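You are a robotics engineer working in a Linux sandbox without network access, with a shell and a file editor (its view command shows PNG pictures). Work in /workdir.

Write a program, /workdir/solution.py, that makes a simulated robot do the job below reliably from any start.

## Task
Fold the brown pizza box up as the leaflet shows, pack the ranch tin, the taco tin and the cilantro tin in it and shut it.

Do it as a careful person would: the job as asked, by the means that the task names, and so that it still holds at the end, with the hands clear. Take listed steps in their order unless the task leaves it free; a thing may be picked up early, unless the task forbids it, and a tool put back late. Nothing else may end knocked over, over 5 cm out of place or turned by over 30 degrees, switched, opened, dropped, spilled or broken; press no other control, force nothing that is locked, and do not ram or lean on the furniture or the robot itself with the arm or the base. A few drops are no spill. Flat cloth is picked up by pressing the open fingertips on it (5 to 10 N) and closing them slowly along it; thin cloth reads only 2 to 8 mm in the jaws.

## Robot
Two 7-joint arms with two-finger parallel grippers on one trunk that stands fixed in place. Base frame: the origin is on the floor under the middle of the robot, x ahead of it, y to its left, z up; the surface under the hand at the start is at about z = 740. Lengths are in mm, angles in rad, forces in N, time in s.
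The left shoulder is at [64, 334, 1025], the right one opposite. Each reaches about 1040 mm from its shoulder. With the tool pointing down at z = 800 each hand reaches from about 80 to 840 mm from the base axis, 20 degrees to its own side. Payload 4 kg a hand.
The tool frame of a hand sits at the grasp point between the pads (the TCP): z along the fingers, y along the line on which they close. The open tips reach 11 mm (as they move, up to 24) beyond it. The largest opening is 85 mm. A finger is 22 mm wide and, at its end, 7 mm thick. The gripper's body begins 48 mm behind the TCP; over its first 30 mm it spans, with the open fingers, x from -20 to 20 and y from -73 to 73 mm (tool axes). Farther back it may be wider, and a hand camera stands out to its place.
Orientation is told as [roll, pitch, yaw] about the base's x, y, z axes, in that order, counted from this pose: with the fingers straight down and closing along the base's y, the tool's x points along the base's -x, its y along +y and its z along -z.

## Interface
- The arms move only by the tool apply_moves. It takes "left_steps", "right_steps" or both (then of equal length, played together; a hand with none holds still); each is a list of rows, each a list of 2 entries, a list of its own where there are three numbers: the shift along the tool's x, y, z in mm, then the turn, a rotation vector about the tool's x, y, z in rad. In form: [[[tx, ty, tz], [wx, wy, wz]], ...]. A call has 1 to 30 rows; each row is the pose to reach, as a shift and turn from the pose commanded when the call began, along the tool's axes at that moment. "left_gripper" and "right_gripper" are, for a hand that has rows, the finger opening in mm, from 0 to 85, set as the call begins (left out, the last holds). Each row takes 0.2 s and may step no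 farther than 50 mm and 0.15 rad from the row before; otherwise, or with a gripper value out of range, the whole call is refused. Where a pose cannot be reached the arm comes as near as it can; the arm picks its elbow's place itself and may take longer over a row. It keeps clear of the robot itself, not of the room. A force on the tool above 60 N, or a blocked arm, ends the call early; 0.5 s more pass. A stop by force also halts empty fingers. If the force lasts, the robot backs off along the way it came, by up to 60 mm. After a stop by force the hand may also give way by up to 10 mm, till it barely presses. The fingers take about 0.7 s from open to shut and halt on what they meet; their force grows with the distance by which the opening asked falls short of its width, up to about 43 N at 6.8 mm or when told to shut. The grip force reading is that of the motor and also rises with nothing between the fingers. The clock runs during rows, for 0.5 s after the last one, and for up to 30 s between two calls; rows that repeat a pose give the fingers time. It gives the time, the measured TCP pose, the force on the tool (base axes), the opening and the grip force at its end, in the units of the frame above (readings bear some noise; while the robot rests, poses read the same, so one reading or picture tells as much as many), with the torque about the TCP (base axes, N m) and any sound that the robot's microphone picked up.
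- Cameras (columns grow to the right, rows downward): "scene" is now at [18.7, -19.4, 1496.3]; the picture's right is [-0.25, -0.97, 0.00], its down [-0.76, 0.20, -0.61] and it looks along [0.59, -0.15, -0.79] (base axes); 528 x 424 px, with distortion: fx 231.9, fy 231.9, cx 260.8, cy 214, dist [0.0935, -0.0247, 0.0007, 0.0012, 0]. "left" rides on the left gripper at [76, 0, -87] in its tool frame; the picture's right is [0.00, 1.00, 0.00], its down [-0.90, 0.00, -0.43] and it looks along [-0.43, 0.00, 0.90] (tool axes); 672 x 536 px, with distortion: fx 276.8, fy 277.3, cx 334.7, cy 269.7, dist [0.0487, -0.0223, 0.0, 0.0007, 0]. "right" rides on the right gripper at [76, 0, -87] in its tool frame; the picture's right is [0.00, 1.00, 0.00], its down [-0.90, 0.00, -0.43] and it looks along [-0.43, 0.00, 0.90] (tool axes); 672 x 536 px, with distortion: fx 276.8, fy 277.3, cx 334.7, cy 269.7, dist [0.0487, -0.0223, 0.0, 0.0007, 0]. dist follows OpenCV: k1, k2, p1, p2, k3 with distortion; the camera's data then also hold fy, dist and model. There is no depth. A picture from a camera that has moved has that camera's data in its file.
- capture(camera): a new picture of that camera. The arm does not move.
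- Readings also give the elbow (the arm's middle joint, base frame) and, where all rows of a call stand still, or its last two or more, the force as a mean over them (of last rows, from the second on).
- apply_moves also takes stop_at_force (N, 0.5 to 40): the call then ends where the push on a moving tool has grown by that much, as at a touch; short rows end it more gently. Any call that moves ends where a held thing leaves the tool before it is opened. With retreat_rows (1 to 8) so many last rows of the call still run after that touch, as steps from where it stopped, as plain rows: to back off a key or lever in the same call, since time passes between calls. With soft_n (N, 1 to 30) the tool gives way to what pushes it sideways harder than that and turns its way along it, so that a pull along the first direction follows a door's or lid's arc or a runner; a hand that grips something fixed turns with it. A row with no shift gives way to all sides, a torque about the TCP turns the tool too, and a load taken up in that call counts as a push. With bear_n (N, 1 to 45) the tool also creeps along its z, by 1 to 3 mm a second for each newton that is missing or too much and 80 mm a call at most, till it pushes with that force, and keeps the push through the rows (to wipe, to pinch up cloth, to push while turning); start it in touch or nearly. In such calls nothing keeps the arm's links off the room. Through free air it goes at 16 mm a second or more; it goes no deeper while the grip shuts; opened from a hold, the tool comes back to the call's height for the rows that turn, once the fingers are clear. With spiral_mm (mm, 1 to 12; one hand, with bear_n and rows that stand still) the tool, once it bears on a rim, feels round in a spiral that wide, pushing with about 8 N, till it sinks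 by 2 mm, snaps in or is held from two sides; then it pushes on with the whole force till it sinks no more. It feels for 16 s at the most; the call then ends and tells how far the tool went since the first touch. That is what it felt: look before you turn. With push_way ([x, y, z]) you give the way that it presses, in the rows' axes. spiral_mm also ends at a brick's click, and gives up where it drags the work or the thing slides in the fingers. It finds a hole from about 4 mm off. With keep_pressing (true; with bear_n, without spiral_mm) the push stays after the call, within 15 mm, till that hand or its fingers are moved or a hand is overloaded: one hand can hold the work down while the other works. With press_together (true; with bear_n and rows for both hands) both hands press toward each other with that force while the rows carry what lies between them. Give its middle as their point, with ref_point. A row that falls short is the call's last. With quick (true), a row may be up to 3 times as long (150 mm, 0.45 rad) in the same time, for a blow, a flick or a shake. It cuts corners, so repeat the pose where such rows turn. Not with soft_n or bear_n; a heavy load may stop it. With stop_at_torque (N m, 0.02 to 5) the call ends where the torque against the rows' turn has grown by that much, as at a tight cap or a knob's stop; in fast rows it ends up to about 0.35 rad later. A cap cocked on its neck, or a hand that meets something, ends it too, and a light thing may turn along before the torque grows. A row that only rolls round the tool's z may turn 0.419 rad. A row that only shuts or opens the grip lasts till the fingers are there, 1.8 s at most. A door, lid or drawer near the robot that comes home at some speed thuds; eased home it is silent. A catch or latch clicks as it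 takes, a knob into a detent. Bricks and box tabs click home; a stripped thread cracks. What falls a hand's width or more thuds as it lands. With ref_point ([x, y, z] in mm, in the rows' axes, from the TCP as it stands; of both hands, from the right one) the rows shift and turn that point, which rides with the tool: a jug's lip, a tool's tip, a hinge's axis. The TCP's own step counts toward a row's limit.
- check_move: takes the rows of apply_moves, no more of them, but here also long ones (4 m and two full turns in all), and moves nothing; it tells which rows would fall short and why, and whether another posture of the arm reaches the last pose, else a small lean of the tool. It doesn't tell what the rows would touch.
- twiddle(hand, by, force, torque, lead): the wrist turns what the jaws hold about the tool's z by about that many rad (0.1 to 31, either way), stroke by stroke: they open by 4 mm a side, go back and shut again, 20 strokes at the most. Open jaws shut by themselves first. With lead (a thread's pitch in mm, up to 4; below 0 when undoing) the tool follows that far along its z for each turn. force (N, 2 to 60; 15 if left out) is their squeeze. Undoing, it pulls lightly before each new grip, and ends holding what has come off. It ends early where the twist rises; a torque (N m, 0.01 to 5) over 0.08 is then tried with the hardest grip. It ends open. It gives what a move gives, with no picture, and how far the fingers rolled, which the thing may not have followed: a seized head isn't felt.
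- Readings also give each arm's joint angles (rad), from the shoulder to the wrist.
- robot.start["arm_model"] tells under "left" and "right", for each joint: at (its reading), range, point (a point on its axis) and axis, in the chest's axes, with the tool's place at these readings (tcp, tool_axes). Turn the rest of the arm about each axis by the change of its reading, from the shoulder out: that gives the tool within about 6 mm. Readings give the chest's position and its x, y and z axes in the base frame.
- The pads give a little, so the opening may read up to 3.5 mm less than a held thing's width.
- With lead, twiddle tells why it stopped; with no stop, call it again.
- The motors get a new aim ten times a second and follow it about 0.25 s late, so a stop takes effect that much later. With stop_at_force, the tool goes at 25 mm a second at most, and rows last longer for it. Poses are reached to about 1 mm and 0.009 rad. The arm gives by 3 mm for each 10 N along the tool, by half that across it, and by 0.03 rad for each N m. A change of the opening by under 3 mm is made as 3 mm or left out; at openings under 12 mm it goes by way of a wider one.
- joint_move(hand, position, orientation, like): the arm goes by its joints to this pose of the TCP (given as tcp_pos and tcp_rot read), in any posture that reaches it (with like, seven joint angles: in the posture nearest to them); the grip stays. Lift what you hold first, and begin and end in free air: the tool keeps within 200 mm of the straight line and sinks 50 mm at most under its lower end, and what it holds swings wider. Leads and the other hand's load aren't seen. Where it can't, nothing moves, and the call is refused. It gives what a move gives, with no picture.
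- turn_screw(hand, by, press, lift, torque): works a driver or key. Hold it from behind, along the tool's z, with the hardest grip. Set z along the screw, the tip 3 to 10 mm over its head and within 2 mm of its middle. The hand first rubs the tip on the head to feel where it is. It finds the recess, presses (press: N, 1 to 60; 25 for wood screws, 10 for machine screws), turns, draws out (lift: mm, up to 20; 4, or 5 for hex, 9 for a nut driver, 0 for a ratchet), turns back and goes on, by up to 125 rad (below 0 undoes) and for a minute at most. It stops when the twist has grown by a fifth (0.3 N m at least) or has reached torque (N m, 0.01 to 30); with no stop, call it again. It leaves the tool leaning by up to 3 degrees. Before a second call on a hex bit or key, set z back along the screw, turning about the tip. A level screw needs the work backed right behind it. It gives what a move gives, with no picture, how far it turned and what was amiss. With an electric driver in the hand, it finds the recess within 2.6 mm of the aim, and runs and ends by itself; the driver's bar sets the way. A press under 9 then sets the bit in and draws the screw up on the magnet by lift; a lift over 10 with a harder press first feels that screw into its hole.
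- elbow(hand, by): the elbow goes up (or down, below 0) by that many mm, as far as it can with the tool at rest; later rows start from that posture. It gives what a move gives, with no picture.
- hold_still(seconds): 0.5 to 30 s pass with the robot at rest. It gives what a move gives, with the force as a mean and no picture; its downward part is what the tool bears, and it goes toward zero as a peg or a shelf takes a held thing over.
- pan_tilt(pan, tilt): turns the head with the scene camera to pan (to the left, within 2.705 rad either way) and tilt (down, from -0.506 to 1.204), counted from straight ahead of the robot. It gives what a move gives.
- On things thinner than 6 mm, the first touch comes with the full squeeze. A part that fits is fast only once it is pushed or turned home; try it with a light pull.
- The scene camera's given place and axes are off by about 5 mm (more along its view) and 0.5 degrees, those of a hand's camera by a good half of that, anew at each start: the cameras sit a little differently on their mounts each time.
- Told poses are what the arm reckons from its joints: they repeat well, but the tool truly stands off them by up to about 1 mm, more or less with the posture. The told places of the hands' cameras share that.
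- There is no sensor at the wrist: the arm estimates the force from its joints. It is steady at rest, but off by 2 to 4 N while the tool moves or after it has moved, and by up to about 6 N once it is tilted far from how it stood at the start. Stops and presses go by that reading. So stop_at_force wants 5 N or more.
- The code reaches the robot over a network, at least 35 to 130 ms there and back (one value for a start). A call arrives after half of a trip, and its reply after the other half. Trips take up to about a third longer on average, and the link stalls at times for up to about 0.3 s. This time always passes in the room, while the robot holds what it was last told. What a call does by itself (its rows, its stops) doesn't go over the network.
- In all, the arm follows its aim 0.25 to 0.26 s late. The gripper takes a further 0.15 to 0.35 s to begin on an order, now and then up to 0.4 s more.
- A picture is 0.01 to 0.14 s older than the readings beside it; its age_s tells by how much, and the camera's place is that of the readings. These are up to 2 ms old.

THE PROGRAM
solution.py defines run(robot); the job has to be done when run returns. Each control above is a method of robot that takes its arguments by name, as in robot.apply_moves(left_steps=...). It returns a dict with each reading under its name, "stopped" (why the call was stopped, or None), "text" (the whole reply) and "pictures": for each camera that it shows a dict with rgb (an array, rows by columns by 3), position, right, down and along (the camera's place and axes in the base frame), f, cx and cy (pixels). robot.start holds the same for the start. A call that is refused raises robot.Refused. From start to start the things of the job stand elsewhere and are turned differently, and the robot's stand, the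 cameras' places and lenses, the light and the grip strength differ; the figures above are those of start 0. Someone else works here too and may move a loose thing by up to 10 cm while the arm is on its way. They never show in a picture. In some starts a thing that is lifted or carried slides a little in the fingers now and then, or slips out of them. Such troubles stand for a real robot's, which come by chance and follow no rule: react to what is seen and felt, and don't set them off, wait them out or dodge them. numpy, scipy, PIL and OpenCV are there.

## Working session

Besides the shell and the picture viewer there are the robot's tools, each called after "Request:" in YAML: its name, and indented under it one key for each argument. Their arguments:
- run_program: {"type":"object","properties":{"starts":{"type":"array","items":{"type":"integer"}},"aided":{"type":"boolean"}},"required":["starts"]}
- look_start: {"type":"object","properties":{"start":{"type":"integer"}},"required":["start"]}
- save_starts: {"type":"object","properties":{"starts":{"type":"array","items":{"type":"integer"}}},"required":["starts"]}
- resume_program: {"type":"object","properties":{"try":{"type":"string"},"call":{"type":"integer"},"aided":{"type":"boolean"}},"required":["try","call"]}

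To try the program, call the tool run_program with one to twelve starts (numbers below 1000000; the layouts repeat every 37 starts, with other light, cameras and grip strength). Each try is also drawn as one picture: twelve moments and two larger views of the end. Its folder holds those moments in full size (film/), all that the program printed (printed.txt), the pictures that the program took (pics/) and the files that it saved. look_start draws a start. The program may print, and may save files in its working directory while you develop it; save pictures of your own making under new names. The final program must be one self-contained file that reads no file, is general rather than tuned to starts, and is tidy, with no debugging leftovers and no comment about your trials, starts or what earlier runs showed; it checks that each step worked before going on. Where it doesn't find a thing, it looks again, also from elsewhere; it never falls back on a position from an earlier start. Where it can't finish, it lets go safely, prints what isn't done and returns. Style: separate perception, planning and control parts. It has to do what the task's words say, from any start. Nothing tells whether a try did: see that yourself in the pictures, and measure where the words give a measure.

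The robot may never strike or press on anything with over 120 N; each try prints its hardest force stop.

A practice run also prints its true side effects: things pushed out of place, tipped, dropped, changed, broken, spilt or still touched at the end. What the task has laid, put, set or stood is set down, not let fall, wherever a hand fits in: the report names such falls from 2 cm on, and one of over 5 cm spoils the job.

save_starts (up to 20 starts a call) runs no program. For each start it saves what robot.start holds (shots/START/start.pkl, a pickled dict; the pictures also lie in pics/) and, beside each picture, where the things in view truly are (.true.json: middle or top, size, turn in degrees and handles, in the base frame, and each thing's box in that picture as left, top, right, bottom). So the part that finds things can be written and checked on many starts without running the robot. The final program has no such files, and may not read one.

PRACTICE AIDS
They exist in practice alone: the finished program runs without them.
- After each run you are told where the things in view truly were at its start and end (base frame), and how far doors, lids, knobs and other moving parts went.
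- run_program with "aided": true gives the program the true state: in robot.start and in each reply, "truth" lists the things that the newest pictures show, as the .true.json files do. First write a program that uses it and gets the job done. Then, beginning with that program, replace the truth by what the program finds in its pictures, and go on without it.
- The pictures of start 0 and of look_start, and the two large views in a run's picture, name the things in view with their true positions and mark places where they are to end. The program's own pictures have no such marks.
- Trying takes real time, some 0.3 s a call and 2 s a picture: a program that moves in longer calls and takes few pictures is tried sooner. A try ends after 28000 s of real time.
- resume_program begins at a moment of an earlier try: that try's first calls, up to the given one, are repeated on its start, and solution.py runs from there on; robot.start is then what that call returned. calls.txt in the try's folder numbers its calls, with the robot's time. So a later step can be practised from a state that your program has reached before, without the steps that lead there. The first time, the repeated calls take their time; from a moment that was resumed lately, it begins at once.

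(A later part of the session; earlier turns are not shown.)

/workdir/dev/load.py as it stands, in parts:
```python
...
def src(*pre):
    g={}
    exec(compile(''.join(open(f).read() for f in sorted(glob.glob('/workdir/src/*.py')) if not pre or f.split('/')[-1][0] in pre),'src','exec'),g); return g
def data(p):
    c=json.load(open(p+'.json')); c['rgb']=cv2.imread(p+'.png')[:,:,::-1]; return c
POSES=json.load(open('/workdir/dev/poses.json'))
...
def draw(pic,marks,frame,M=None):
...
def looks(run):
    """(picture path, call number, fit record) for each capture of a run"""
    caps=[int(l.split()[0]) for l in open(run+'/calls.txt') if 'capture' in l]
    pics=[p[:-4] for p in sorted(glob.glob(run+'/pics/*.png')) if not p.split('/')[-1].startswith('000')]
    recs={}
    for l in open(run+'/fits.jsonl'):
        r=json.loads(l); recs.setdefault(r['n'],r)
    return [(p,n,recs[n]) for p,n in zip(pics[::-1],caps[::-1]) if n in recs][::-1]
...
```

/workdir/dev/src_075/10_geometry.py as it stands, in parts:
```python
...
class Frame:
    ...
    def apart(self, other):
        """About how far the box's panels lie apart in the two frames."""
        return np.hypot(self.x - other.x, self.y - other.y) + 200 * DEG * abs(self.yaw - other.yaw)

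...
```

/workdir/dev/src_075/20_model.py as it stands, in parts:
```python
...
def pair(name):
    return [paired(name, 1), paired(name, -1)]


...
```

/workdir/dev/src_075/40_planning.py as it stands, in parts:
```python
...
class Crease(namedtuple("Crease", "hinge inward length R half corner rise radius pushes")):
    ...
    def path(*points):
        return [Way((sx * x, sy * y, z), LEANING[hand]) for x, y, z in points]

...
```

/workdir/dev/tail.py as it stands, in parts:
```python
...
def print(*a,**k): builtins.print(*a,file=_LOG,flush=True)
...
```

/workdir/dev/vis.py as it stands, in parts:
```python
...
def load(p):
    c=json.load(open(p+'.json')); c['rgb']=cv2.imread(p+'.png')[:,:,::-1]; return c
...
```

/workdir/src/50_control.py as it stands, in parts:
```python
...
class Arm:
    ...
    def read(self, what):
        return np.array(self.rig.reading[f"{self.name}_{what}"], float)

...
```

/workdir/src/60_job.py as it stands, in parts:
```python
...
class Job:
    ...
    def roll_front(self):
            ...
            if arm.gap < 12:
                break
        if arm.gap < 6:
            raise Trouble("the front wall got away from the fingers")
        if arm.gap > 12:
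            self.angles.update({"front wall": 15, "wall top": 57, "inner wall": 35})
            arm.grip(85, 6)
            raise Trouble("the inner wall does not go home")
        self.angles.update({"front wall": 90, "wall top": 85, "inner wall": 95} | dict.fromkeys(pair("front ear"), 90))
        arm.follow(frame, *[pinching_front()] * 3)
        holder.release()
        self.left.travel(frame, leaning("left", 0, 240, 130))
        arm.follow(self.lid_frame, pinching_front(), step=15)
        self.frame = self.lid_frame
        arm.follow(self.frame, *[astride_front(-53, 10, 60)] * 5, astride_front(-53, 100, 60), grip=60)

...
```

```bash
cd /workdir && cat dev/tables.json | head -c 400; echo; cat > dev/w4.py <<'E'
import sys; sys.path.insert(0,'dev')
from load import *
from multiprocessing import Pool
g=src('1','2','3')
go={}; exec(''.join(open(f).read() for f in sorted(glob.glob('/workdir/dev/src_075/[123]*.py'))),go)
TB=json.load(open('dev/tables.json'))
def one(s):
    out=f'{s:2d} '
    T={}
    for cam in ('left','right','scene'):
        t=json.load(open(f'shots/{s}/pics/000_{cam}.true.json')); t=t['things'] if isinstance(t,dict) else t; T.update({x['name']:x for x in t})
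    for G,kw in ((go,{'on_hand':False}),(g,{'cast':np.zeros(3)})):
        pics=[G['Picture'](data(f'shots/{s}/pics/000_{c}')) for c in ('left','right')]
        F=G['Frame'](*POSES[str(s)])
        e=G['find_table_edge'](pics+[G['Picture'](data(f'shots/{s}/pics/000_scene'),**kw)],F)
        out+=f' | edge {e and round(e)}'
        for n in G['TIN_COLOURS']:
            ts=[t for t in (G['find_tin'](p,n) for p in pics) if t and t.likeness>.45 and np.hypot(*t.foot[:2])<1150]
            t=max(ts,key=lambda t:t.likeness,default=None)
            out+=f" {t.likeness:.2f}/{np.linalg.norm(t.foot[:2]-T[n+' tin']['centre'][:2]):.0f}" if t else ' NONE'
        fits=[]
        for p in pics:
            if not fits or max(f.support for f in fits)<70: fits+=[G['fit_box']([p],{},q) for q in G['search_box'](p,{},G['Frame'](540,-40,0),260,50)]
        b=max(fits,key=lambda f:f.support); out+=f' s{b.support:.0f} e{b.frame.apart(F):.0f}'
    return out
with Pool(2) as P:
    for o in P.map(one,range(37)): print(o)
E
time python3 dev/w4.py; grep -n "^21[0-9] " -A1 runs/068_start2/log.txt | cut -c1-200
```

```text
{"0": [-0.008726646259971648, 362.0, -600.0, 438.0], "1": [0.008726646259971648, 457.0, -491.0, 540.0], "2": [-0.013089969389957472, 399.0, -473.0, 572.0], "3": [-0.004363323129985824, 463.0, -555.0, 506.0], "4": [0.004363323129985824, 358.0, -492.0, 552.0], "5": [-0.004363323129985824, 508.0, -602.0, 431.0], "6": [0.008726646259971648, 344.0, -493.0, 534.0], "7": [0.0, 421.0, -538.0, 502.0], "8":
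 0  | edge 443 0.97/5 0.90/6 0.94/6 s96 e100 | edge 443 0.96/3 0.91/6 0.93/5 s96 e100
 1  | edge 457 0.95/1 0.86/2 0.94/4 s91 e29 | edge 457 0.97/2 0.88/4 0.97/2 s91 e29
 2  | edge 408 0.96/4 0.89/3 0.96/3 s97 e10 | edge 408 0.96/4 0.92/3 0.96/3 s98 e10
 3  | edge 459 0.96/1 0.86/2 0.94/2 s81 e88 | edge 459 0.94/1 0.88/2 0.91/2 s82 e88
 4  | edge 358 0.95/2 0.88/3 0.96/3 s88 e59 | edge 358 0.92/2 0.90/3 0.96/3 s88 e59
 5  | edge 507 0.95/2 0.89/2 0.97/2 s91 e5 | edge 507 0.95/6 0.91/2 0.96/2 s92 e6
 6  | edge 359 0.97/3 0.85/4 0.93/7 s99 e53 | edge 359 0.95/1 0.87/4 0.92/7 s99 e53
 7  | edge 408 0.94/7 0.88/6 0.95/2 s103 e52 | edge 408 0.95/7 0.89/6 0.96/2 s103 e52
 8  | edge 205 0.97/6 0.89/2 0.93/4 s64 e82 | edge 169 0.96/2 0.93/2 0.96/3 s64 e82
 9  | edge 313 0.95/5 0.89/4 0.95/1 s106 e80 | edge 313 0.96/5 0.91/4 0.96/5 s106 e80
10  | edge 461 0.96/6 0.87/6 0.93/6 s85 e55 | edge 461 0.96/3 0.88/6 0.90/6 s86 e55
11  | edge 359 0.98/2 0.94/4 0.97/5 s111 e28 | edge 359 0.97/0 0.95/3 0.96/5 s111 e28
12  | edge 410 0.97/6 0.89/7 0.94/8 s100 e32 | edge 410 0.98/6 0.91/7 0.96/8 s100 e32
13  | edge 355 0.96/1 0.91/4 0.94/4 s100 e83 | edge 357 0.95/1 0.93/4 0.95/1 s100 e83
14  | edge 408 0.95/3 0.87/3 0.92/4 s100 e91 | edge 406 0.96/3 0.89/3 0.90/4 s100 e91
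15  | edge 410 0.96/8 0.91/7 0.97/6 s88 e38 | edge 410 0.95/8 0.94/6 0.97/3 s89 e38
16  | edge 412 0.96/2 0.87/6 0.87/5 s90 e86 | edge 406 0.95/2 0.90/3 0.96/5 s91 e86
17  | edge 411 0.92/3 0.87/3 0.95/2 s98 e28 | edge 411 0.93/3 0.89/3 0.97/4 s98 e28
18  | edge 310 0.98/6 0.91/1 0.96/1 s90 e6 | edge 310 0.95/0 0.92/1 0.95/1 s91 e7
19  | edge 410 0.96/3 0.89/4 0.96/5 s93 e83 | edge 410 0.94/3 0.92/4 0.94/5 s94 e83
20  | edge 411 0.97/3 0.92/3 0.96/4 s84 e22 | edge 411 0.96/2 0.93/3 0.96/5 s84 e22
21  | edge 410 0.95/2 0.89/2 0.91/3 s84 e119 | edge 410 0.96/2 0.91/2 0.95/2 s85 e119
22  | edge 459 0.95/7 0.84/6 0.93/6 s85 e26 | edge 459 0.88/7 0.88/6 0.93/5 s85 e26
23  | edge 312 0.94/5 0.89/5 0.95/5 s107 e45 | edge 312 0.95/4 0.92/5 0.97/5 s107 e45
24  | edge 311 0.96/4 0.89/4 0.95/5 s96 e10 | edge 311 0.95/5 0.90/3 0.92/6 s98 e10
25  | edge 362 0.95/4 0.84/6 0.96/2 s98 e66 | edge 362 0.93/7 0.89/4 0.96/6 s99 e66
26  | edge 307 0.97/3 0.93/3 0.97/4 s105 e28 | edge 307 0.94/4 0.94/3 0.98/3 s106 e28
27  | edge 413 0.97/2 0.87/2 0.96/2 s82 e11 | edge 413 0.93/3 0.89/2 0.94/2 s82 e11
28  | edge 363 0.96/9 0.88/4 0.96/4 s107 e19 | edge 363 0.97/9 0.90/4 0.94/4 s107 e19
29  | edge 405 0.96/3 0.88/3 0.94/3 s80 e32 | edge 405 0.94/3 0.91/3 0.90/3 s81 e32
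30  | edge 356 0.94/7 0.90/7 0.96/3 s91 e110 | edge 166 0.95/7 0.92/7 0.95/3 s92 e110
31  | edge 310 0.97/3 0.89/3 0.97/3 s103 e11 | edge 310 0.92/6 0.91/3 0.96/4 s104 e11
32  | edge 508 0.96/3 0.86/2 0.92/4 s76 e14 | edge 508 0.92/3 0.89/2 0.88/3 s77 e14
33  | edge 442 0.94/2 0.89/2 0.92/6 s106 e8 | edge 442 0.95/7 0.90/2 0.96/7 s106 e8
34  | edge 406 0.97/5 0.92/1 0.97/1 s86 e35 | edge 406 0.97/1 0.93/1 0.95/1 s87 e35
35  | edge 410 0.94/5 0.88/5 0.96/5 s80 e72 | edge 410 0.92/5 0.90/5 0.96/4 s84 e72
36  | edge 507 0.96/3 0.86/3 0.93/4 s89 e3 | edge 507 0.94/3 0.90/3 0.92/4 s89 e3
277:210 417.6 touch_down<pick_tin R[206.7 -240. 16.2] F[-1 -1 0] g68
278:211 419.8 grip<pick_tin R[207.6 -240.5 12.5] F[0 -1 -1] g51
279:212 420.7 carry<pick_tin R[207.1 -240.5 43.7] F[-1 -1 -3] g51 ra[207 -239 49]
280:213 424.0 carry<place_tin R[-9. -133.3 71.8] F[-3 -1 -1] g51 ELB-25 ra[-10 -133 78]
281:214 425.6 carry<place_tin R[-23.3 -9.2 71.6] F[-3 -1 -2] g51 ra[-24 -9 77]
282:215 0.0 look<look capture
283-    fit (501.7,-60.4,1.1) err(6.4,0.5,0.3) q0.71 s36
284:216 427.3 carry<place_tin R[45.7 -17. 34.3] F[0 0 1] g51 ra[45 -18 40]
285:217 429.7 touch_down<place_tin R[45.8 -17.1 7.4] F[-2 1 0] g51 ra[45 -17 13] STOP stopped in row 9 (right hand): the force on the tool changed by as much as was asked; the commanded pose now lies 
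286:218 431.5 grip<place_tin R[45.5 -17. 9.5] F[-2 1 -1] g61
287:219 433.0 rise<place_tin R[45.4 -16.9 119.9] F[-2 2 0] g61
288-220 439.6 travel<view_tray R[12.8 -18.5 127.5] F[1 2 0] g0
real	1m39.456s
user	3m1.448s
sys	0m6.268s
```

```bash
cd /workdir && cat > dev/w5.py <<'E'
import sys; sys.path.insert(0,'dev')
from load import *
g=src('1','2','3')
TB=json.load(open('dev/tables.json'))
o=[]
for s in range(37):
    pics=[g['Picture'](data(f'shots/{s}/pics/000_{c}')) for c in ('left','right')]
    x,y,a=POSES[str(s)]; F=g['Frame'](x,y,np.degrees(a))
    e=g['find_table_edge'](pics+[g['Picture'](data(f'shots/{s}/pics/000_scene'),cast=np.zeros(3))],F)
    o.append(f"{s}:{e and round(e-TB[str(s)][1])}")
print(*o)
L=looks('runs/068_start2'); ims=[]
for p,n,r in L:
    if n==215:
        pic=g['Picture'](data(p),np.array(r['mount'])); F=g['Frame'](*r['tf']); print(r)
        M=g['Marks'](r['angles'],lambda n:n in r['sure'])
        f=g['fit_box']([pic],r['angles'],g['Frame'](*r['frame']),lambda n:n in r['sure'])
        for fr in (F,f.frame): ims.append(draw(pic,M,fr,g['Match'](pic,M,fr)))
cv2.imwrite('pics/w5.png',np.hstack(ims))
E
python3 dev/w5.py
```

```text
0:-1 1:0 2:9 3:-4 4:0 5:-1 6:15 7:-13 8:-54 9:5 10:-3 11:-9 12:1 13:-16 14:-1 15:-4 16:-7 17:-4 18:-1 19:-3 20:3 21:-8 22:-3 23:-3 24:-6 25:-9 26:18 27:14 28:3 29:8 30:2 31:5 32:1 33:67 34:2 35:-7 36:-1
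{'n': 215, 'angles': {'far side': 94.0, 'far front ear': 90, 'far back ear': 97.0, 'near side': 87.0, 'near front ear': 90, 'near back ear': 96.0, 'front wall': 90, 'wall top': 85, 'inner wall': 95, 'lid': 4, 'back wall': 33.0, 'far wing': 96.0, 'near wing': 90.0, 'flap': 66.0}, 'sure': ['bottom', 'front wall', 'wall top', 'inner wall', 'far side', 'far front ear', 'far back ear', 'near side', 'near front ear', 'near back ear'], 'frame': [498.2030787903285, -61.602660257465715, 0.7177002311369562], 'mount': [-0.4003162914749637, -1.2914957989673639, 3.865188985294261, 0.0023176563826575285, 0.0006890481716844892, -0.001066001620742219], 'tf': [495.3, -60.9, 0.8083900205643056], 'true': {'left side': 90.3, 'right side': 91.4, 'left front ear': 89.6, 'right front ear': 89.6, 'left back ear': 95.5, 'right back ear': 96.2, 'front wall': 89.4, 'wall top': 85.3, 'inner wall': 93.9, 'back wall': 32.5, 'lid': 3.6, 'left lid wing': 96.6, 'right lid wing': 96.4, 'lid flap': 63.0}}
```

View /workdir/pics/w5.png

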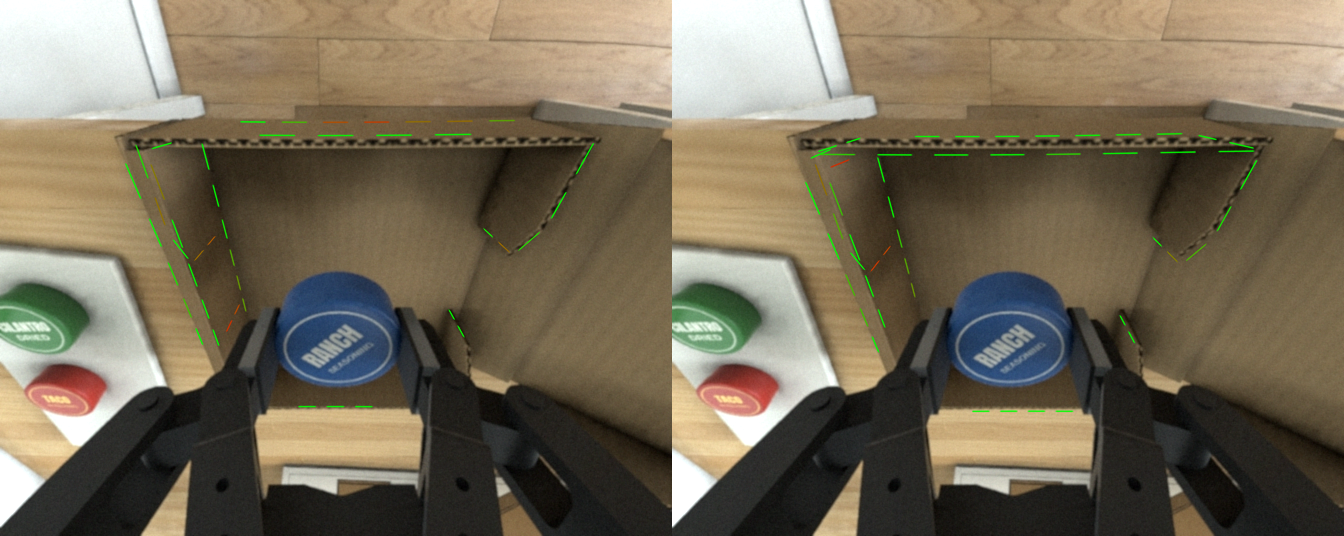

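```bash
cd /workdir && python3 - <<'E'
p='src/60_job.py'; s=open(p).read()
s=s.replace('''        self.angles.update({"front wall": 90, "wall top": 85, "inner wall": 95} | dict.fromkeys(pair("front ear"), 90))
''','''        self.angles.update(dict.fromkeys(["front wall", *pair("side"), *pair("front ear")], 90))
        self.angles.update({"wall top": 85, "inner wall": 95})
''')
open(p,'w').write(s)
E
./build dev
```

```text
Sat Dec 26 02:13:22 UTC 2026
```

Request:
run_program:
  starts: [0,8,16,5,3,12]
  aided: true

```text
start 0: the program ran to its end; ended at 597 s after 304 calls; force stops 0; side effects: none; picture: runs/076_start0/film.png
truly, at the start (base frame, mm): brown pizza box middle [545.0, -119.0, 741.0], turned 28.0 degrees; ranch tin middle [579.0, -451.0, 758.0], turned -95.0 degrees; brown pizza box inside top [545.0, -117.0, 743.0], turned 28.0 degrees; taco tin middle [669.0, -435.0, 758.0], turned -88.0 degrees; cilantro tin middle [759.0, -450.0, 758.0], turned -81.0 degrees; brown pizza box left lid wing middle [347.0, 24.0, 741.0], turned to 0.0 degrees (shut 90.0, open 0.0); brown pizza box left back ear middle [391.0, -77.0, 741.0], turned to 0.0 degrees (shut 90.0, open 0.0); brown pizza box lid middle [442.0, 72.0, 741.0], turned to -0.0 degrees (shut 90.0, open 0.0); brown pizza box back wall middle [492.0, -21.0, 741.0], turned to -0.0 degrees (shut 90.0, open 0.0); brown pizza box lid flap middle [393.0, 161.0, 741.0], turned to 0.0 degrees (shut 90.0, open 0.0); brown pizza box left front ear middle [497.0, -273.0, 741.0], turned to -0.0 degrees (shut 90.0, open 0.0); brown pizza box left side middle [443.0, -174.0, 741.0], turned to 0.0 degrees (shut 90.0, open 0.0); brown pizza box right lid wing middle [533.0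, 125.0, 741.0], turned to 0.0 degrees (shut 90.0, open 0.0); brown pizza box right back ear middle [594.0, 34.0, 741.0], turned to 0.0 degrees (shut 90.0, open 0.0); seasoning board middle [669.0, -443.0, 744.0], turned -90.0 degrees; brown pizza box inner wall middle [625.0, -265.0, 741.0], turned to -0.0 degrees (shut 90.0, open 0.0)
truly, at the end (base frame, mm): brown pizza box middle [500.0, -79.0, 741.0], turned -1.0 degrees; taco tin middle [500.0, -43.0, 753.0], turned -30.0 degrees; brown pizza box wall top middle [498.0, -163.0, 791.0], turned to 89.9 degrees (shut 90.0, open 0.0); brown pizza box front wall middle [498.0, -166.0, 766.0], turned to 89.4 degrees (shut 90.0, open 0.0); brown pizza box inner wall middle [498.0, -159.0, 766.0], turned to 89.2 degrees (shut 90.0, open 0.0); brown pizza box lid flap middle [498.0, -155.0, 764.0], turned to 85.9 degrees (shut 90.0, open 0.0); brown pizza box lid middle [500.0, -73.0, 787.0], turned to 93.9 degrees (shut 90.0, open 0.0); brown pizza box left lid wing middle [415.0, -73.0, 768.0], turned to 95.1 degrees (shut 90.0, open 0.0); brown pizza box right lid wing middle [585.0, -77.0, 768.0], turned to 96.4 degrees (shut 90.0, open 0.0); brown pizza box left side middle [408.0, -77.0, 766.0], turned to 89.8 degrees (shut 90.0, open 0.0); brown pizza box back wall middle [502.0, 8.0, 766.0], turned to 88.3 degrees (shut 90.0, open 0.0); brown pizza box right side middle [591.0, -81.0, 766.0], turned to 91.2 degrees (shut 90.0, open 0.0); brown pizza box left back ear middle [438.0, 3.0, 766.0], turned to 95.6 degrees (shut 90.0, open 0.0); brown pizza box right back ear middle [565.0, -1.0, 765.0], turned to 96.5 degrees (shut 90.0, open 0.0); seasoning board middle [669.0, -443.0, 744.0], turned -90.0 degrees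; pizza box leaflet middle [882.0, -100.0, 873.0], turned -81.0 degrees
truly, parts that move: brown pizza box left lid wing turns from 90 (shut) to 0 (open) degrees: 0 at the start, 0 to 164.1 on the way, 95.1 at the end; brown pizza box left back ear turns from 90 (shut) to 0 (open) degrees: 0 at the start, -57.3 to 172 on the way, 95.6 at the end; brown pizza box lid turns from 90 (shut) to 0 (open) degrees: -0 at the start, -1.2 to 93.9 on the way, 93.9 at the end; brown pizza box back wall turns from 90 (shut) to 0 (open) degrees: -0 at the start, -0.2 to 90.7 on the way, 88.3 at the end; brown pizza box lid flap turns from 90 (shut) to 0 (open) degrees: 0 at the start, 0 to 112 on the way, 85.9 at the end; brown pizza box left front ear turns from 90 (shut) to 0 (open) degrees: -0 at the start, -57.3 to 171.4 on the way, 89.6 at the end; brown pizza box left side turns from 90 (shut) to 0 (open) degrees: 0 at the start, 0 to 154.4 on the way, 89.8 at the end; brown pizza box right lid wing turns from 90 (shut) to 0 (open) degrees: 0 at the start, 0 to 166.2 on the way, 96.4 at the end

start 8: the program ran to its end; ended at 621 s after 338 calls; force stops 0; side effects: none; picture: runs/076_start8/film.png
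truly, at the start (base frame, mm): brown pizza box middle [417.0, -14.0, 741.0], turned 23.0 degrees; ranch tin middle [423.0, -323.0, 758.0], turned -124.0 degrees; brown pizza box inside top [416.0, -12.0, 743.0], turned 23.0 degrees; taco tin middle [510.0, -352.0, 758.0], turned -117.0 degrees; cilantro tin middle [581.0, -410.0, 758.0], turned -110.0 degrees; pizza box leaflet middle [717.0, -3.0, 873.0], turned -88.0 degrees; brown pizza box right front ear middle [568.0, -72.0, 741.0], turned to -0.0 degrees (shut 90.0, open 0.0); brown pizza box right side middle [524.0, 31.0, 741.0], turned to 0.0 degrees (shut 90.0, open 0.0); brown pizza box front wall middle [460.0, -116.0, 741.0], turned to -0.0 degrees (shut 90.0, open 0.0); brown pizza box left front ear middle [354.0, -162.0, 741.0], turned to -0.0 degrees (shut 90.0, open 0.0); brown pizza box wall top middle [471.0, -142.0, 741.0], turned to -0.0 degrees (shut 90.0, open 0.0); seasoning board middle [506.0, -359.0, 744.0], turned -119.0 degrees; brown pizza box inner wall middle [482.0, -167.0, 741.0], turned to 0.0 degrees (shut 90.0, open 0.0); brown pizza box right back ear middle [481.0, 133.0, 741.0], turned to 0.0 degrees (shut 90.0, open 0.0); brown pizza box back wall middle [374.0, 89.0, 741.0], turned to -0.0 degrees (shut 90.0, open 0.0); brown pizza box left side middle [310.0, -59.0, 741.0], turned to 0.0 degrees (shut 90.0, open 0.0)
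truly, at the end (base frame, mm): brown pizza box middle [432.0, -83.0, 741.0], turned -1.0 degrees; cilantro tin middle [474.0, -102.0, 753.0], turned -52.0 degrees; brown pizza box wall top middle [431.0, -166.0, 791.0], turned to 88.2 degrees (shut 90.0, open 0.0); brown pizza box front wall middle [431.0, -169.0, 766.0], turned to 89.4 degrees (shut 90.0, open 0.0); brown pizza box inner wall middle [431.0, -162.0, 767.0], turned to 91.0 degrees (shut 90.0, open 0.0); brown pizza box lid flap middle [431.0, -158.0, 764.0], turned to 85.6 degrees (shut 90.0, open 0.0); brown pizza box lid middle [432.0, -76.0, 787.0], turned to 94.2 degrees (shut 90.0, open 0.0); brown pizza box left lid wing middle [347.0, -77.0, 768.0], turned to 96.0 degrees (shut 90.0, open 0.0); brown pizza box right lid wing middle [517.0, -80.0, 768.0], turned to 96.7 degrees (shut 90.0, open 0.0); brown pizza box left side middle [341.0, -81.0, 766.0], turned to 90.1 degrees (shut 90.0, open 0.0); brown pizza box right side middle [523.0, -84.0, 766.0], turned to 91.3 degrees (shut 90.0, open 0.0); brown pizza box back wall middle [434.0, 5.0, 766.0], turned to 88.0 degrees (shut 90.0, open 0.0); brown pizza box left back ear middle [370.0, 0.0, 766.0], turned to 93.7 degrees (shut 90.0, open 0.0); brown pizza box right back ear middle [497.0, -3.0, 765.0], turned to 94.7 degrees (shut 90.0, open 0.0); seasoning board middle [506.0, -359.0, 744.0], turned -119.0 degrees; pizza box leaflet middle [717.0, -3.0, 873.0], turned -88.0 degrees
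truly, parts that move: brown pizza box right front ear turns from 90 (shut) to 0 (open) degrees: -0 at the start, -68 to 171.9 on the way, 89.6 at the end; brown pizza box right side turns from 90 (shut) to 0 (open) degrees: 0 at the start, 0 to 157.6 on the way, 91.3 at the end; brown pizza box front wall turns from 90 (shut) to 0 (open) degrees: -0 at the start, -0 to 90.7 on the way, 89.4 at the end; brown pizza box left front ear turns from 90 (shut) to 0 (open) degrees: -0 at the start, -61.8 to 171.9 on the way, 89.6 at the end; brown pizza box wall top turns from 90 (shut) to 0 (open) degrees: -0 at the start, -0 to 98.5 on the way, 88.2 at the end; brown pizza box inner wall turns from 90 (shut) to 0 (open) degrees: 0 at the start, -1.1 to 109.5 on the way, 91 at the end; brown pizza box right back ear turns from 90 (shut) to 0 (open) degrees: 0 at the start, -67.9 to 172 on the way, 94.7 at the end; brown pizza box back wall turns from 90 (shut) to 0 (open) degrees: -0 at the start, -0.2 to 90.7 on the way, 88 at the end

start 16: the program ran to its end; ended at 619 s after 309 calls; force stops 0; side effects: none; picture: runs/076_start16/film.png
truly, at the start (base frame, mm): brown pizza box middle [628.0, -28.0, 741.0], turned 24.0 degrees; ranch tin middle [664.0, -414.0, 758.0], turned -65.0 degrees; brown pizza box inside top [627.0, -26.0, 743.0], turned 24.0 degrees; taco tin middle [734.0, -356.0, 758.0], turned -58.0 degrees; cilantro tin middle [820.0, -326.0, 758.0], turned -51.0 degrees; brown pizza box left back ear middle [477.0, 26.0, 741.0], turned to 0.0 degrees (shut 90.0, open 0.0); brown pizza box left lid wing middle [441.0, 130.0, 741.0], turned to 0.0 degrees (shut 90.0, open 0.0); brown pizza box left side middle [522.0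, -75.0, 741.0], turned to 0.0 degrees (shut 90.0, open 0.0); brown pizza box back wall middle [582.0, 74.0, 741.0], turned to -0.0 degrees (shut 90.0, open 0.0); brown pizza box lid middle [539.0, 171.0, 741.0], turned to 0.0 degrees (shut 90.0, open 0.0); brown pizza box left front ear middle [568.0, -178.0, 741.0], turned to -0.0 degrees (shut 90.0, open 0.0); brown pizza box lid flap middle [498.0, 263.0, 741.0], turned to 0.0 degrees (shut 90.0, open 0.0); brown pizza box right back ear middle [688.0, 121.0, 741.0], turned to 0.0 degrees (shut 90.0, open 0.0); brown pizza box right lid wing middle [634.0, 217.0, 741.0], turned to 0.0 degrees (shut 90.0, open 0.0); brown pizza box front wall middle [673.0, -129.0, 741.0], turned to -0.0 degrees (shut 90.0, open 0.0); brown pizza box right side middle [734.0, 20.0, 741.0], turned to 0.0 degrees (shut 90.0, open 0.0)
truly, at the end (base frame, mm): brown pizza box middle [494.0, -77.0, 741.0], turned 0.0 degrees; cilantro tin middle [538.0, -93.0, 753.0], turned -22.0 degrees; brown pizza box wall top middle [495.0, -160.0, 791.0], turned to 89.2 degrees (shut 90.0, open 0.0); brown pizza box front wall middle [495.0, -163.0, 766.0], turned to 89.4 degrees (shut 90.0, open 0.0); brown pizza box inner wall middle [495.0, -156.0, 766.0], turned to 90.0 degrees (shut 90.0, open 0.0); brown pizza box lid flap middle [495.0, -152.0, 764.0], turned to 85.7 degrees (shut 90.0, open 0.0); brown pizza box lid middle [494.0, -70.0, 787.0], turned to 94.1 degrees (shut 90.0, open 0.0); brown pizza box right lid wing middle [579.0, -72.0, 768.0], turned to 95.8 degrees (shut 90.0, open 0.0); brown pizza box left lid wing middle [409.0, -73.0, 768.0], turned to 95.6 degrees (shut 90.0, open 0.0); brown pizza box right side middle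 [585.0, -76.0, 766.0], turned to 91.3 degrees (shut 90.0, open 0.0); brown pizza box left side middle [403.0, -77.0, 766.0], turned to 90.1 degrees (shut 90.0, open 0.0); brown pizza box back wall middle [494.0, 11.0, 766.0], turned to 88.1 degrees (shut 90.0, open 0.0); brown pizza box left back ear middle [430.0, 4.0, 766.0], turned to 94.6 degrees (shut 90.0, open 0.0); brown pizza box right back ear middle [558.0, 4.0, 765.0], turned to 95.7 degrees (shut 90.0, open 0.0); seasoning board middle [738.0, -363.0, 744.0], turned -60.0 degrees
truly, parts that move: brown pizza box left back ear turns from 90 (shut) to 0 (open) degrees: 0 at the start, -59.8 to 171.8 on the way, 94.6 at the end; brown pizza box left lid wing turns from 90 (shut) to 0 (open) degrees: 0 at the start, 0 to 164.8 on the way, 95.6 at the end; brown pizza box left side turns from 90 (shut) to 0 (open) degrees: 0 at the start, -0.3 to 155.1 on the way, 90.1 at the end; brown pizza box back wall turns from 90 (shut) to 0 (open) degrees: -0 at the start, -0.1 to 90.7 on the way, 88.1 at the end; brown pizza box lid turns from 90 (shut) to 0 (open) degrees: 0 at the start, -1.3 to 94.1 on the way, 94.1 at the end; brown pizza box left front ear turns from 90 (shut) to 0 (open) degrees: -0 at the start, -59.9 to 171.9 on the way, 89.6 at the end; brown pizza box lid flap turns from 90 (shut) to 0 (open) degrees: 0 at the start, 0 to 112.2 on the way, 85.7 at the end; brown pizza box right back ear turns from 90 (shut) to 0 (open) degrees: 0 at the start, -68 to 172 on the way, 95.7 at the end

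start 5: the program ran to its end; ended at 594 s after 301 calls; force stops 0; side effects: none; picture: runs/076_start5/film.png
truly, at the start (base frame, mm): brown pizza box middle [653.0, -82.0, 741.0], turned 0.0 degrees; ranch tin middle [778.0, -385.0, 758.0], turned 121.0 degrees; brown pizza box inside top [653.0, -81.0, 743.0], turned 0.0 degrees; taco tin middle [715.0, -451.0, 758.0], turned 128.0 degrees; cilantro tin middle [633.0, -491.0, 758.0], turned 135.0 degrees; seasoning board middle [710.0, -444.0, 744.0], turned 126.0 degrees; brown pizza box left back ear middle [537.0, 28.0, 741.0], turned to 0.0 degrees (shut 90.0, open 0.0); brown pizza box left lid wing middle [546.0, 138.0, 741.0], turned to 0.0 degrees (shut 90.0, open 0.0); brown pizza box back wall middle [653.0, 29.0, 741.0], turned to -0.0 degrees (shut 90.0, open 0.0); brown pizza box left side middle [537.0, -83.0, 741.0], turned to 0.0 degrees (shut 90.0, open 0.0); brown pizza box lid middle [652.0, 135.0, 741.0], turned to 0.0 degrees (shut 90.0, open 0.0); brown pizza box lid flap middle [652.0, 236.0, 741.0], turned to 0.0 degrees (shut 90.0, open 0.0); brown pizza box inner wall middle [654.0, -249.0, 741.0], turned to 0.0 degrees (shut 90.0, open 0.0); brown pizza box right back ear middle [769.0, 29.0, 741.0], turned to 0.0 degrees (shut 90.0, open 0.0); brown pizza box right lid wing middle [758.0, 138.0, 741.0], turned to 0.0 degrees (shut 90.0, open 0.0); brown pizza box left front ear middle [538.0, -195.0, 741.0], turned to -0.0 degrees (shut 90.0, open 0.0)
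truly, at the end (base frame, mm): brown pizza box middle [579.0, -79.0, 741.0], turned -1.0 degrees; brown pizza box wall top middle [577.0, -162.0, 791.0], turned to 89.6 degrees (shut 90.0, open 0.0); brown pizza box front wall middle [577.0, -166.0, 766.0], turned to 89.4 degrees (shut 90.0, open 0.0); brown pizza box inner wall middle [577.0, -159.0, 766.0], turned to 89.6 degrees (shut 90.0, open 0.0); brown pizza box lid flap middle [578.0, -154.0, 764.0], turned to 85.7 degrees (shut 90.0, open 0.0); brown pizza box lid middle [580.0, -72.0, 787.0], turned to 94.1 degrees (shut 90.0, open 0.0); brown pizza box left lid wing middle [495.0, -73.0, 768.0], turned to 96.1 degrees (shut 90.0, open 0.0); brown pizza box right lid wing middle [664.0, -77.0, 768.0], turned to 96.8 degrees (shut 90.0, open 0.0); brown pizza box right side middle [670.0, -81.0, 766.0], turned to 91.3 degrees (shut 90.0, open 0.0); brown pizza box left side middle [488.0, -77.0, 766.0], turned to 90.1 degrees (shut 90.0, open 0.0); brown pizza box back wall middle [582.0, 8.0, 766.0], turned to 88.1 degrees (shut 90.0, open 0.0); brown pizza box right back ear middle [645.0, 0.0, 765.0], turned to 95.7 degrees (shut 90.0, open 0.0); brown pizza box left back ear middle [517.0, 4.0, 766.0], turned to 94.6 degrees (shut 90.0, open 0.0); seasoning board middle [710.0, -444.0, 744.0], turned 126.0 degrees
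truly, parts that move: brown pizza box left back ear turns from 90 (shut) to 0 (open) degrees: 0 at the start, -61.4 to 172 on the way, 94.6 at the end; brown pizza box left lid wing turns from 90 (shut) to 0 (open) degrees: 0 at the start, 0 to 165.5 on the way, 96.1 at the end; brown pizza box back wall turns from 90 (shut) to 0 (open) degrees: -0 at the start, -0.3 to 90.7 on the way, 88.1 at the end; brown pizza box left side turns from 90 (shut) to 0 (open) degrees: 0 at the start, -0.1 to 155.8 on the way, 90.1 at the end; brown pizza box lid turns from 90 (shut) to 0 (open) degrees: 0 at the start, -1.1 to 94.1 on the way, 94.1 at the end; brown pizza box lid flap turns from 90 (shut) to 0 (open) degrees: 0 at the start, 0 to 112.5 on the way, 85.7 at the end; brown pizza box inner wall turns from 90 (shut) to 0 (open) degrees: 0 at the start, -1.2 to 109 on the way, 89.6 at the end; brown pizza box right back ear turns from 90 (shut) to 0 (open) degrees: 0 at the start, -68.7 to 172 on the way, 95.7 at the end

start 3: the program ran to its end; ended at 602 s after 307 calls; force stops 0; side effects: none; picture: runs/076_start3/film.png
truly, at the start (base frame, mm): brown pizza box middle [611.0, -45.0, 741.0], turned -25.0 degrees; ranch tin middle [542.0, -434.0, 758.0], turned -104.0 degrees; brown pizza box inside top [612.0, -44.0, 743.0], turned -25.0 degrees; taco tin middle [633.0, -432.0, 758.0], turned -97.0 degrees; cilantro tin middle [719.0, -462.0, 758.0], turned -90.0 degrees; brown pizza box left side middle [506.0, 4.0, 741.0], turned to 0.0 degrees (shut 90.0, open 0.0); brown pizza box left front ear middle [458.0, -98.0, 741.0], turned to -0.0 degrees (shut 90.0, open 0.0); brown pizza box left back ear middle [552.0, 104.0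, 741.0], turned to 0.0 degrees (shut 90.0, open 0.0); brown pizza box front wall middle [564.0, -146.0, 741.0], turned to -0.0 degrees (shut 90.0, open 0.0); brown pizza box wall top middle [552.0, -171.0, 741.0], turned to -0.0 degrees (shut 90.0, open 0.0); brown pizza box inner wall middle [541.0, -196.0, 741.0], turned to 0.0 degrees (shut 90.0, open 0.0); brown pizza box back wall middle [658.0, 56.0, 741.0], turned to -0.0 degrees (shut 90.0, open 0.0); brown pizza box left lid wing middle [608.0, 199.0, 741.0], turned to 0.0 degrees (shut 90.0, open 0.0)
truly, at the end (base frame, mm): brown pizza box middle [531.0, -74.0, 741.0], turned 0.0 degrees; brown pizza box wall top middle [530.0, -158.0, 791.0], turned to 90.1 degrees (shut 90.0, open 0.0); brown pizza box front wall middle [530.0, -161.0, 766.0], turned to 89.4 degrees (shut 90.0, open 0.0); brown pizza box inner wall middle [530.0, -154.0, 766.0], turned to 89.1 degrees (shut 90.0, open 0.0); brown pizza box lid flap middle [530.0, -150.0, 767.0], turned to 86.7 degrees (shut 90.0, open 0.0); brown pizza box left front ear middle [468.0, -157.0, 766.0], turned to 89.6 degrees (shut 90.0, open 0.0); brown pizza box lid middle [531.0, -68.0, 789.0], turned to 93.1 degrees (shut 90.0, open 0.0); brown pizza box left lid wing middle [446.0, -70.0, 770.0], turned to 96.1 degrees (shut 90.0, open 0.0); brown pizza box right lid wing middle [616.0, -71.0, 770.0], turned to 96.1 degrees (shut 90.0, open 0.0); brown pizza box left side middle [439.0, -73.0, 766.0], turned to 89.8 degrees (shut 90.0, open 0.0); brown pizza box right side middle [622.0, -75.0, 766.0], turned to 91.3 degrees (shut 90.0, open 0.0); brown pizza box back wall middle [531.0, 13.0, 766.0], turned to 88.1 degrees (shut 90.0, open 0.0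); brown pizza box left back ear middle [467.0, 7.0, 766.0], turned to 94.6 degrees (shut 90.0, open 0.0); brown pizza box right back ear middle [595.0, 6.0, 765.0], turned to 96.0 degrees (shut 90.0, open 0.0); seasoning board middle [632.0, -440.0, 744.0], turned -99.0 degrees
truly, parts that move: brown pizza box left side turns from 90 (shut) to 0 (open) degrees: 0 at the start, 0 to 154.9 on the way, 89.8 at the end; brown pizza box left front ear turns from 90 (shut) to 0 (open) degrees: -0 at the start, -58.3 to 169.8 on the way, 89.6 at the end; brown pizza box left back ear turns from 90 (shut) to 0 (open) degrees: 0 at the start, -58.2 to 171.8 on the way, 94.6 at the end; brown pizza box front wall turns from 90 (shut) to 0 (open) degrees: -0 at the start, -0 to 90.7 on the way, 89.4 at the end; brown pizza box wall top turns from 90 (shut) to 0 (open) degrees: -0 at the start, -0 to 97.8 on the way, 90.1 at the end; brown pizza box inner wall turns from 90 (shut) to 0 (open) degrees: 0 at the start, 0 to 109.3 on the way, 89.1 at the end; brown pizza box back wall turns from 90 (shut) to 0 (open) degrees: -0 at the start, -0.2 to 90.7 on the way, 88.1 at the end; brown pizza box left lid wing turns from 90 (shut) to 0 (open) degrees: 0 at the start, -0.1 to 165.6 on the way, 96.1 at the end

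start 12: the program ran to its end; ended at 582 s after 296 calls; force stops 0; side effects: none; picture: runs/076_start12/film.png
truly, at the start (base frame, mm): brown pizza box middle [658.0, -65.0, 741.0], turned 7.0 degrees; ranch tin middle [510.0, -308.0, 758.0], turned -120.0 degrees; brown pizza box inside top [658.0, -63.0, 743.0], turned 7.0 degrees; taco tin middle [598.0, -331.0, 758.0], turned -113.0 degrees; cilantro tin middle [673.0, -382.0, 758.0], turned -106.0 degrees; brown pizza box left back ear middle [529.0, 30.0, 741.0], turned to 0.0 degrees (shut 90.0, open 0.0); brown pizza box left lid wing middle [524.0, 140.0, 741.0], turned to 0.0 degrees (shut 90.0, open 0.0); brown pizza box left side middle [543.0, -80.0, 741.0], turned to 0.0 degrees (shut 90.0, open 0.0); seasoning board middle [595.0, -338.0, 744.0], turned -115.0 degrees; brown pizza box left front ear middle [558.0, -191.0, 741.0], turned to -0.0 degrees (shut 90.0, open 0.0); brown pizza box back wall middle [644.0, 46.0, 741.0], turned to -0.0 degrees (shut 90.0, open 0.0); brown pizza box lid middle [630.0, 151.0, 741.0], turned to 0.0 degrees (shut 90.0, open 0.0); brown pizza box lid flap middle [617.0, 251.0, 741.0], turned to 0.0 degrees (shut 90.0, open 0.0)
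truly, at the end (base frame, mm): brown pizza box middle [494.0, -77.0, 741.0], turned -1.0 degrees; brown pizza box wall top middle [493.0, -161.0, 791.0], turned to 89.7 degrees (shut 90.0, open 0.0); brown pizza box front wall middle [493.0, -164.0, 766.0], turned to 89.4 degrees (shut 90.0, open 0.0); brown pizza box inner wall middle [493.0, -157.0, 766.0], turned to 89.5 degrees (shut 90.0, open 0.0); brown pizza box lid flap middle [493.0, -153.0, 764.0], turned to 85.6 degrees (shut 90.0, open 0.0); brown pizza box lid middle [494.0, -71.0, 787.0], turned to 94.2 degrees (shut 90.0, open 0.0); brown pizza box right lid wing middle [579.0, -74.0, 768.0], turned to 97.2 degrees (shut 90.0, open 0.0); brown pizza box left lid wing middle [409.0, -72.0, 768.0], turned to 96.3 degrees (shut 90.0, open 0.0); brown pizza box right side middle [585.0, -78.0, 766.0], turned to 91.2 degrees (shut 90.0, open 0.0); brown pizza box left side middle [403.0, -77.0, 766.0], turned to 90.3 degrees (shut 90.0, open 0.0); brown pizza box back wall middle [495.0, 10.0, 766.0], turned to 88.1 degrees (shut 90.0, open 0.0); brown pizza box left back ear middle [431.0, 4.0, 766.0], turned to 94.6 degrees (shut 90.0, open 0.0); brown pizza box right back ear middle [558.0, 2.0, 765.0], turned to 95.4 degrees (shut 90.0, open 0.0); seasoning board middle [595.0, -338.0, 744.0], turned -115.0 degrees
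truly, parts that move: brown pizza box left back ear turns from 90 (shut) to 0 (open) degrees: 0 at the start, -59.7 to 171.6 on the way, 94.6 at the end; brown pizza box left lid wing turns from 90 (shut) to 0 (open) degrees: 0 at the start, 0 to 166 on the way, 96.3 at the end; brown pizza box left side turns from 90 (shut) to 0 (open) degrees: 0 at the start, 0 to 155.2 on the way, 90.3 at the end; brown pizza box left front ear turns from 90 (shut) to 0 (open) degrees: -0 at the start, -59.7 to 171.3 on the way, 89.6 at the end; brown pizza box back wall turns from 90 (shut) to 0 (open) degrees: -0 at the start, -0.2 to 90.7 on the way, 88.1 at the end; brown pizza box lid turns from 90 (shut) to 0 (open) degrees: 0 at the start, -1.2 to 94.2 on the way, 94.2 at the end; brown pizza box lid flap turns from 90 (shut) to 0 (open) degrees: 0 at the start, 0 to 112.5 on the way, 85.6 at the end; brown pizza box inner wall turns from 90 (shut) to 0 (open) degrees: 0 at the start, -1.1 to 109.4 on the way, 89.5 at the end
```

```bash
cd /workdir; ./S2 076
```

```text
## 076_start0 304 calls
    plan blank(545.6,-118.7,28.2) edge 362.3073954435272 clear +220 -> (500.0,-30.0,0.0) (500.0,-75.0,0.0)
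    back wall=32 true -0.0 MISMEASURED
    back wall=33 true 3.0 MISMEASURED
END Ns=90 Fs=91 Nfe=90 Ffe=90 Nbe=96 Fbe=96 fw=89 top=90 in=89 bw=88 lid=94 Nw=95 Fw=96 flap=86
## 076_start12 296 calls
    plan blank(658.1,-63.2,7.5) edge 410.4356404829855 clear +148 -> (500.0,5.7,0.0) (500.0,-75.0,0.0)
    near front ear=86 true 94.2 MISMEASURED
END Ns=90 Fs=91 Nfe=90 Ffe=90 Nbe=95 Fbe=95 fw=89 top=90 in=90 bw=88 lid=94 Nw=96 Fw=97 flap=86
ELB-49
## 076_start16 309 calls
    plan blank(627.2,-25.7,24.4) edge 412.64144428293184 clear +172 -> (500.0,-9.2,0.0) (500.0,-75.0,0.0)
    back wall=33 true 0.1 MISMEASURED
    back wall=32 true 3.0 MISMEASURED
221 460.8 travel<seek_tin R[169.3 -265.2 165.8] F[0 -3 0] g68 ELB-26 STOP stopped in row 1 (right hand): the arm was blocked (upper arm on something outside); the commanded pose is now the m
Trouble with packing the ranch tin: the arm was stopped (stopped in row 1 (right hand): the arm was blocked (upper arm on something outside); the commanded pose is now the measured one).
END Ns=90 Fs=91 Nfe=90 Ffe=90 Nbe=95 Fbe=97 fw=89 top=89 in=90 bw=88 lid=94 Nw=96 Fw=96 flap=86
ELB-44
## 076_start3 307 calls
    plan blank(611.4,-44.2,-24.7) edge 458.7673438881511 clear +176 -> (538.8,-30.0,0.0) (538.8,-75.0,0.0)
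    back wall=34 true -0.0 MISMEASURED
    far wing=88 true 96.2 MISMEASURED
    back wall=33 true 2.9 MISMEASURED
END Ns=90 Fs=91 Nfe=90 Ffe=90 Nbe=95 Fbe=96 fw=89 top=90 in=89 bw=88 lid=93 Nw=96 Fw=96 flap=87
ELB-48
## 076_start5 301 calls
    plan blank(654.5,-80.0,0.1) edge 505.68685854500916 clear +100 -> (585.7,-30.0,0.0) (585.7,-75.0,0.0)
    near side=0 true 73.9 MISMEASURED
    near back ear=106 true 96.4 MISMEASURED
    back wall=36 true 0.0 MISMEASURED
    back wall=35 true 1.6 MISMEASURED
Trouble with packing the ranch tin: the fingers did not get down beside the ranch tin.
END Ns=90 Fs=91 Nfe=90 Ffe=90 Nbe=95 Fbe=96 fw=89 top=90 in=90 bw=88 lid=94 Nw=96 Fw=97 flap=86
## 076_start8 338 calls
    plan blank(416.4,-11.8,22.6) edge 204.50744870334034 clear +200 -> (436.4,-8.5,0.0) (436.4,-75.0,0.0)
    back wall=35 true 90.7 MISMEASURED
    back wall=33 true 90.7 MISMEASURED
END Ns=90 Fs=91 Nfe=90 Ffe=90 Nbe=94 Fbe=96 fw=89 top=88 in=91 bw=88 lid=94 Nw=96 Fw=97 flap=86
```

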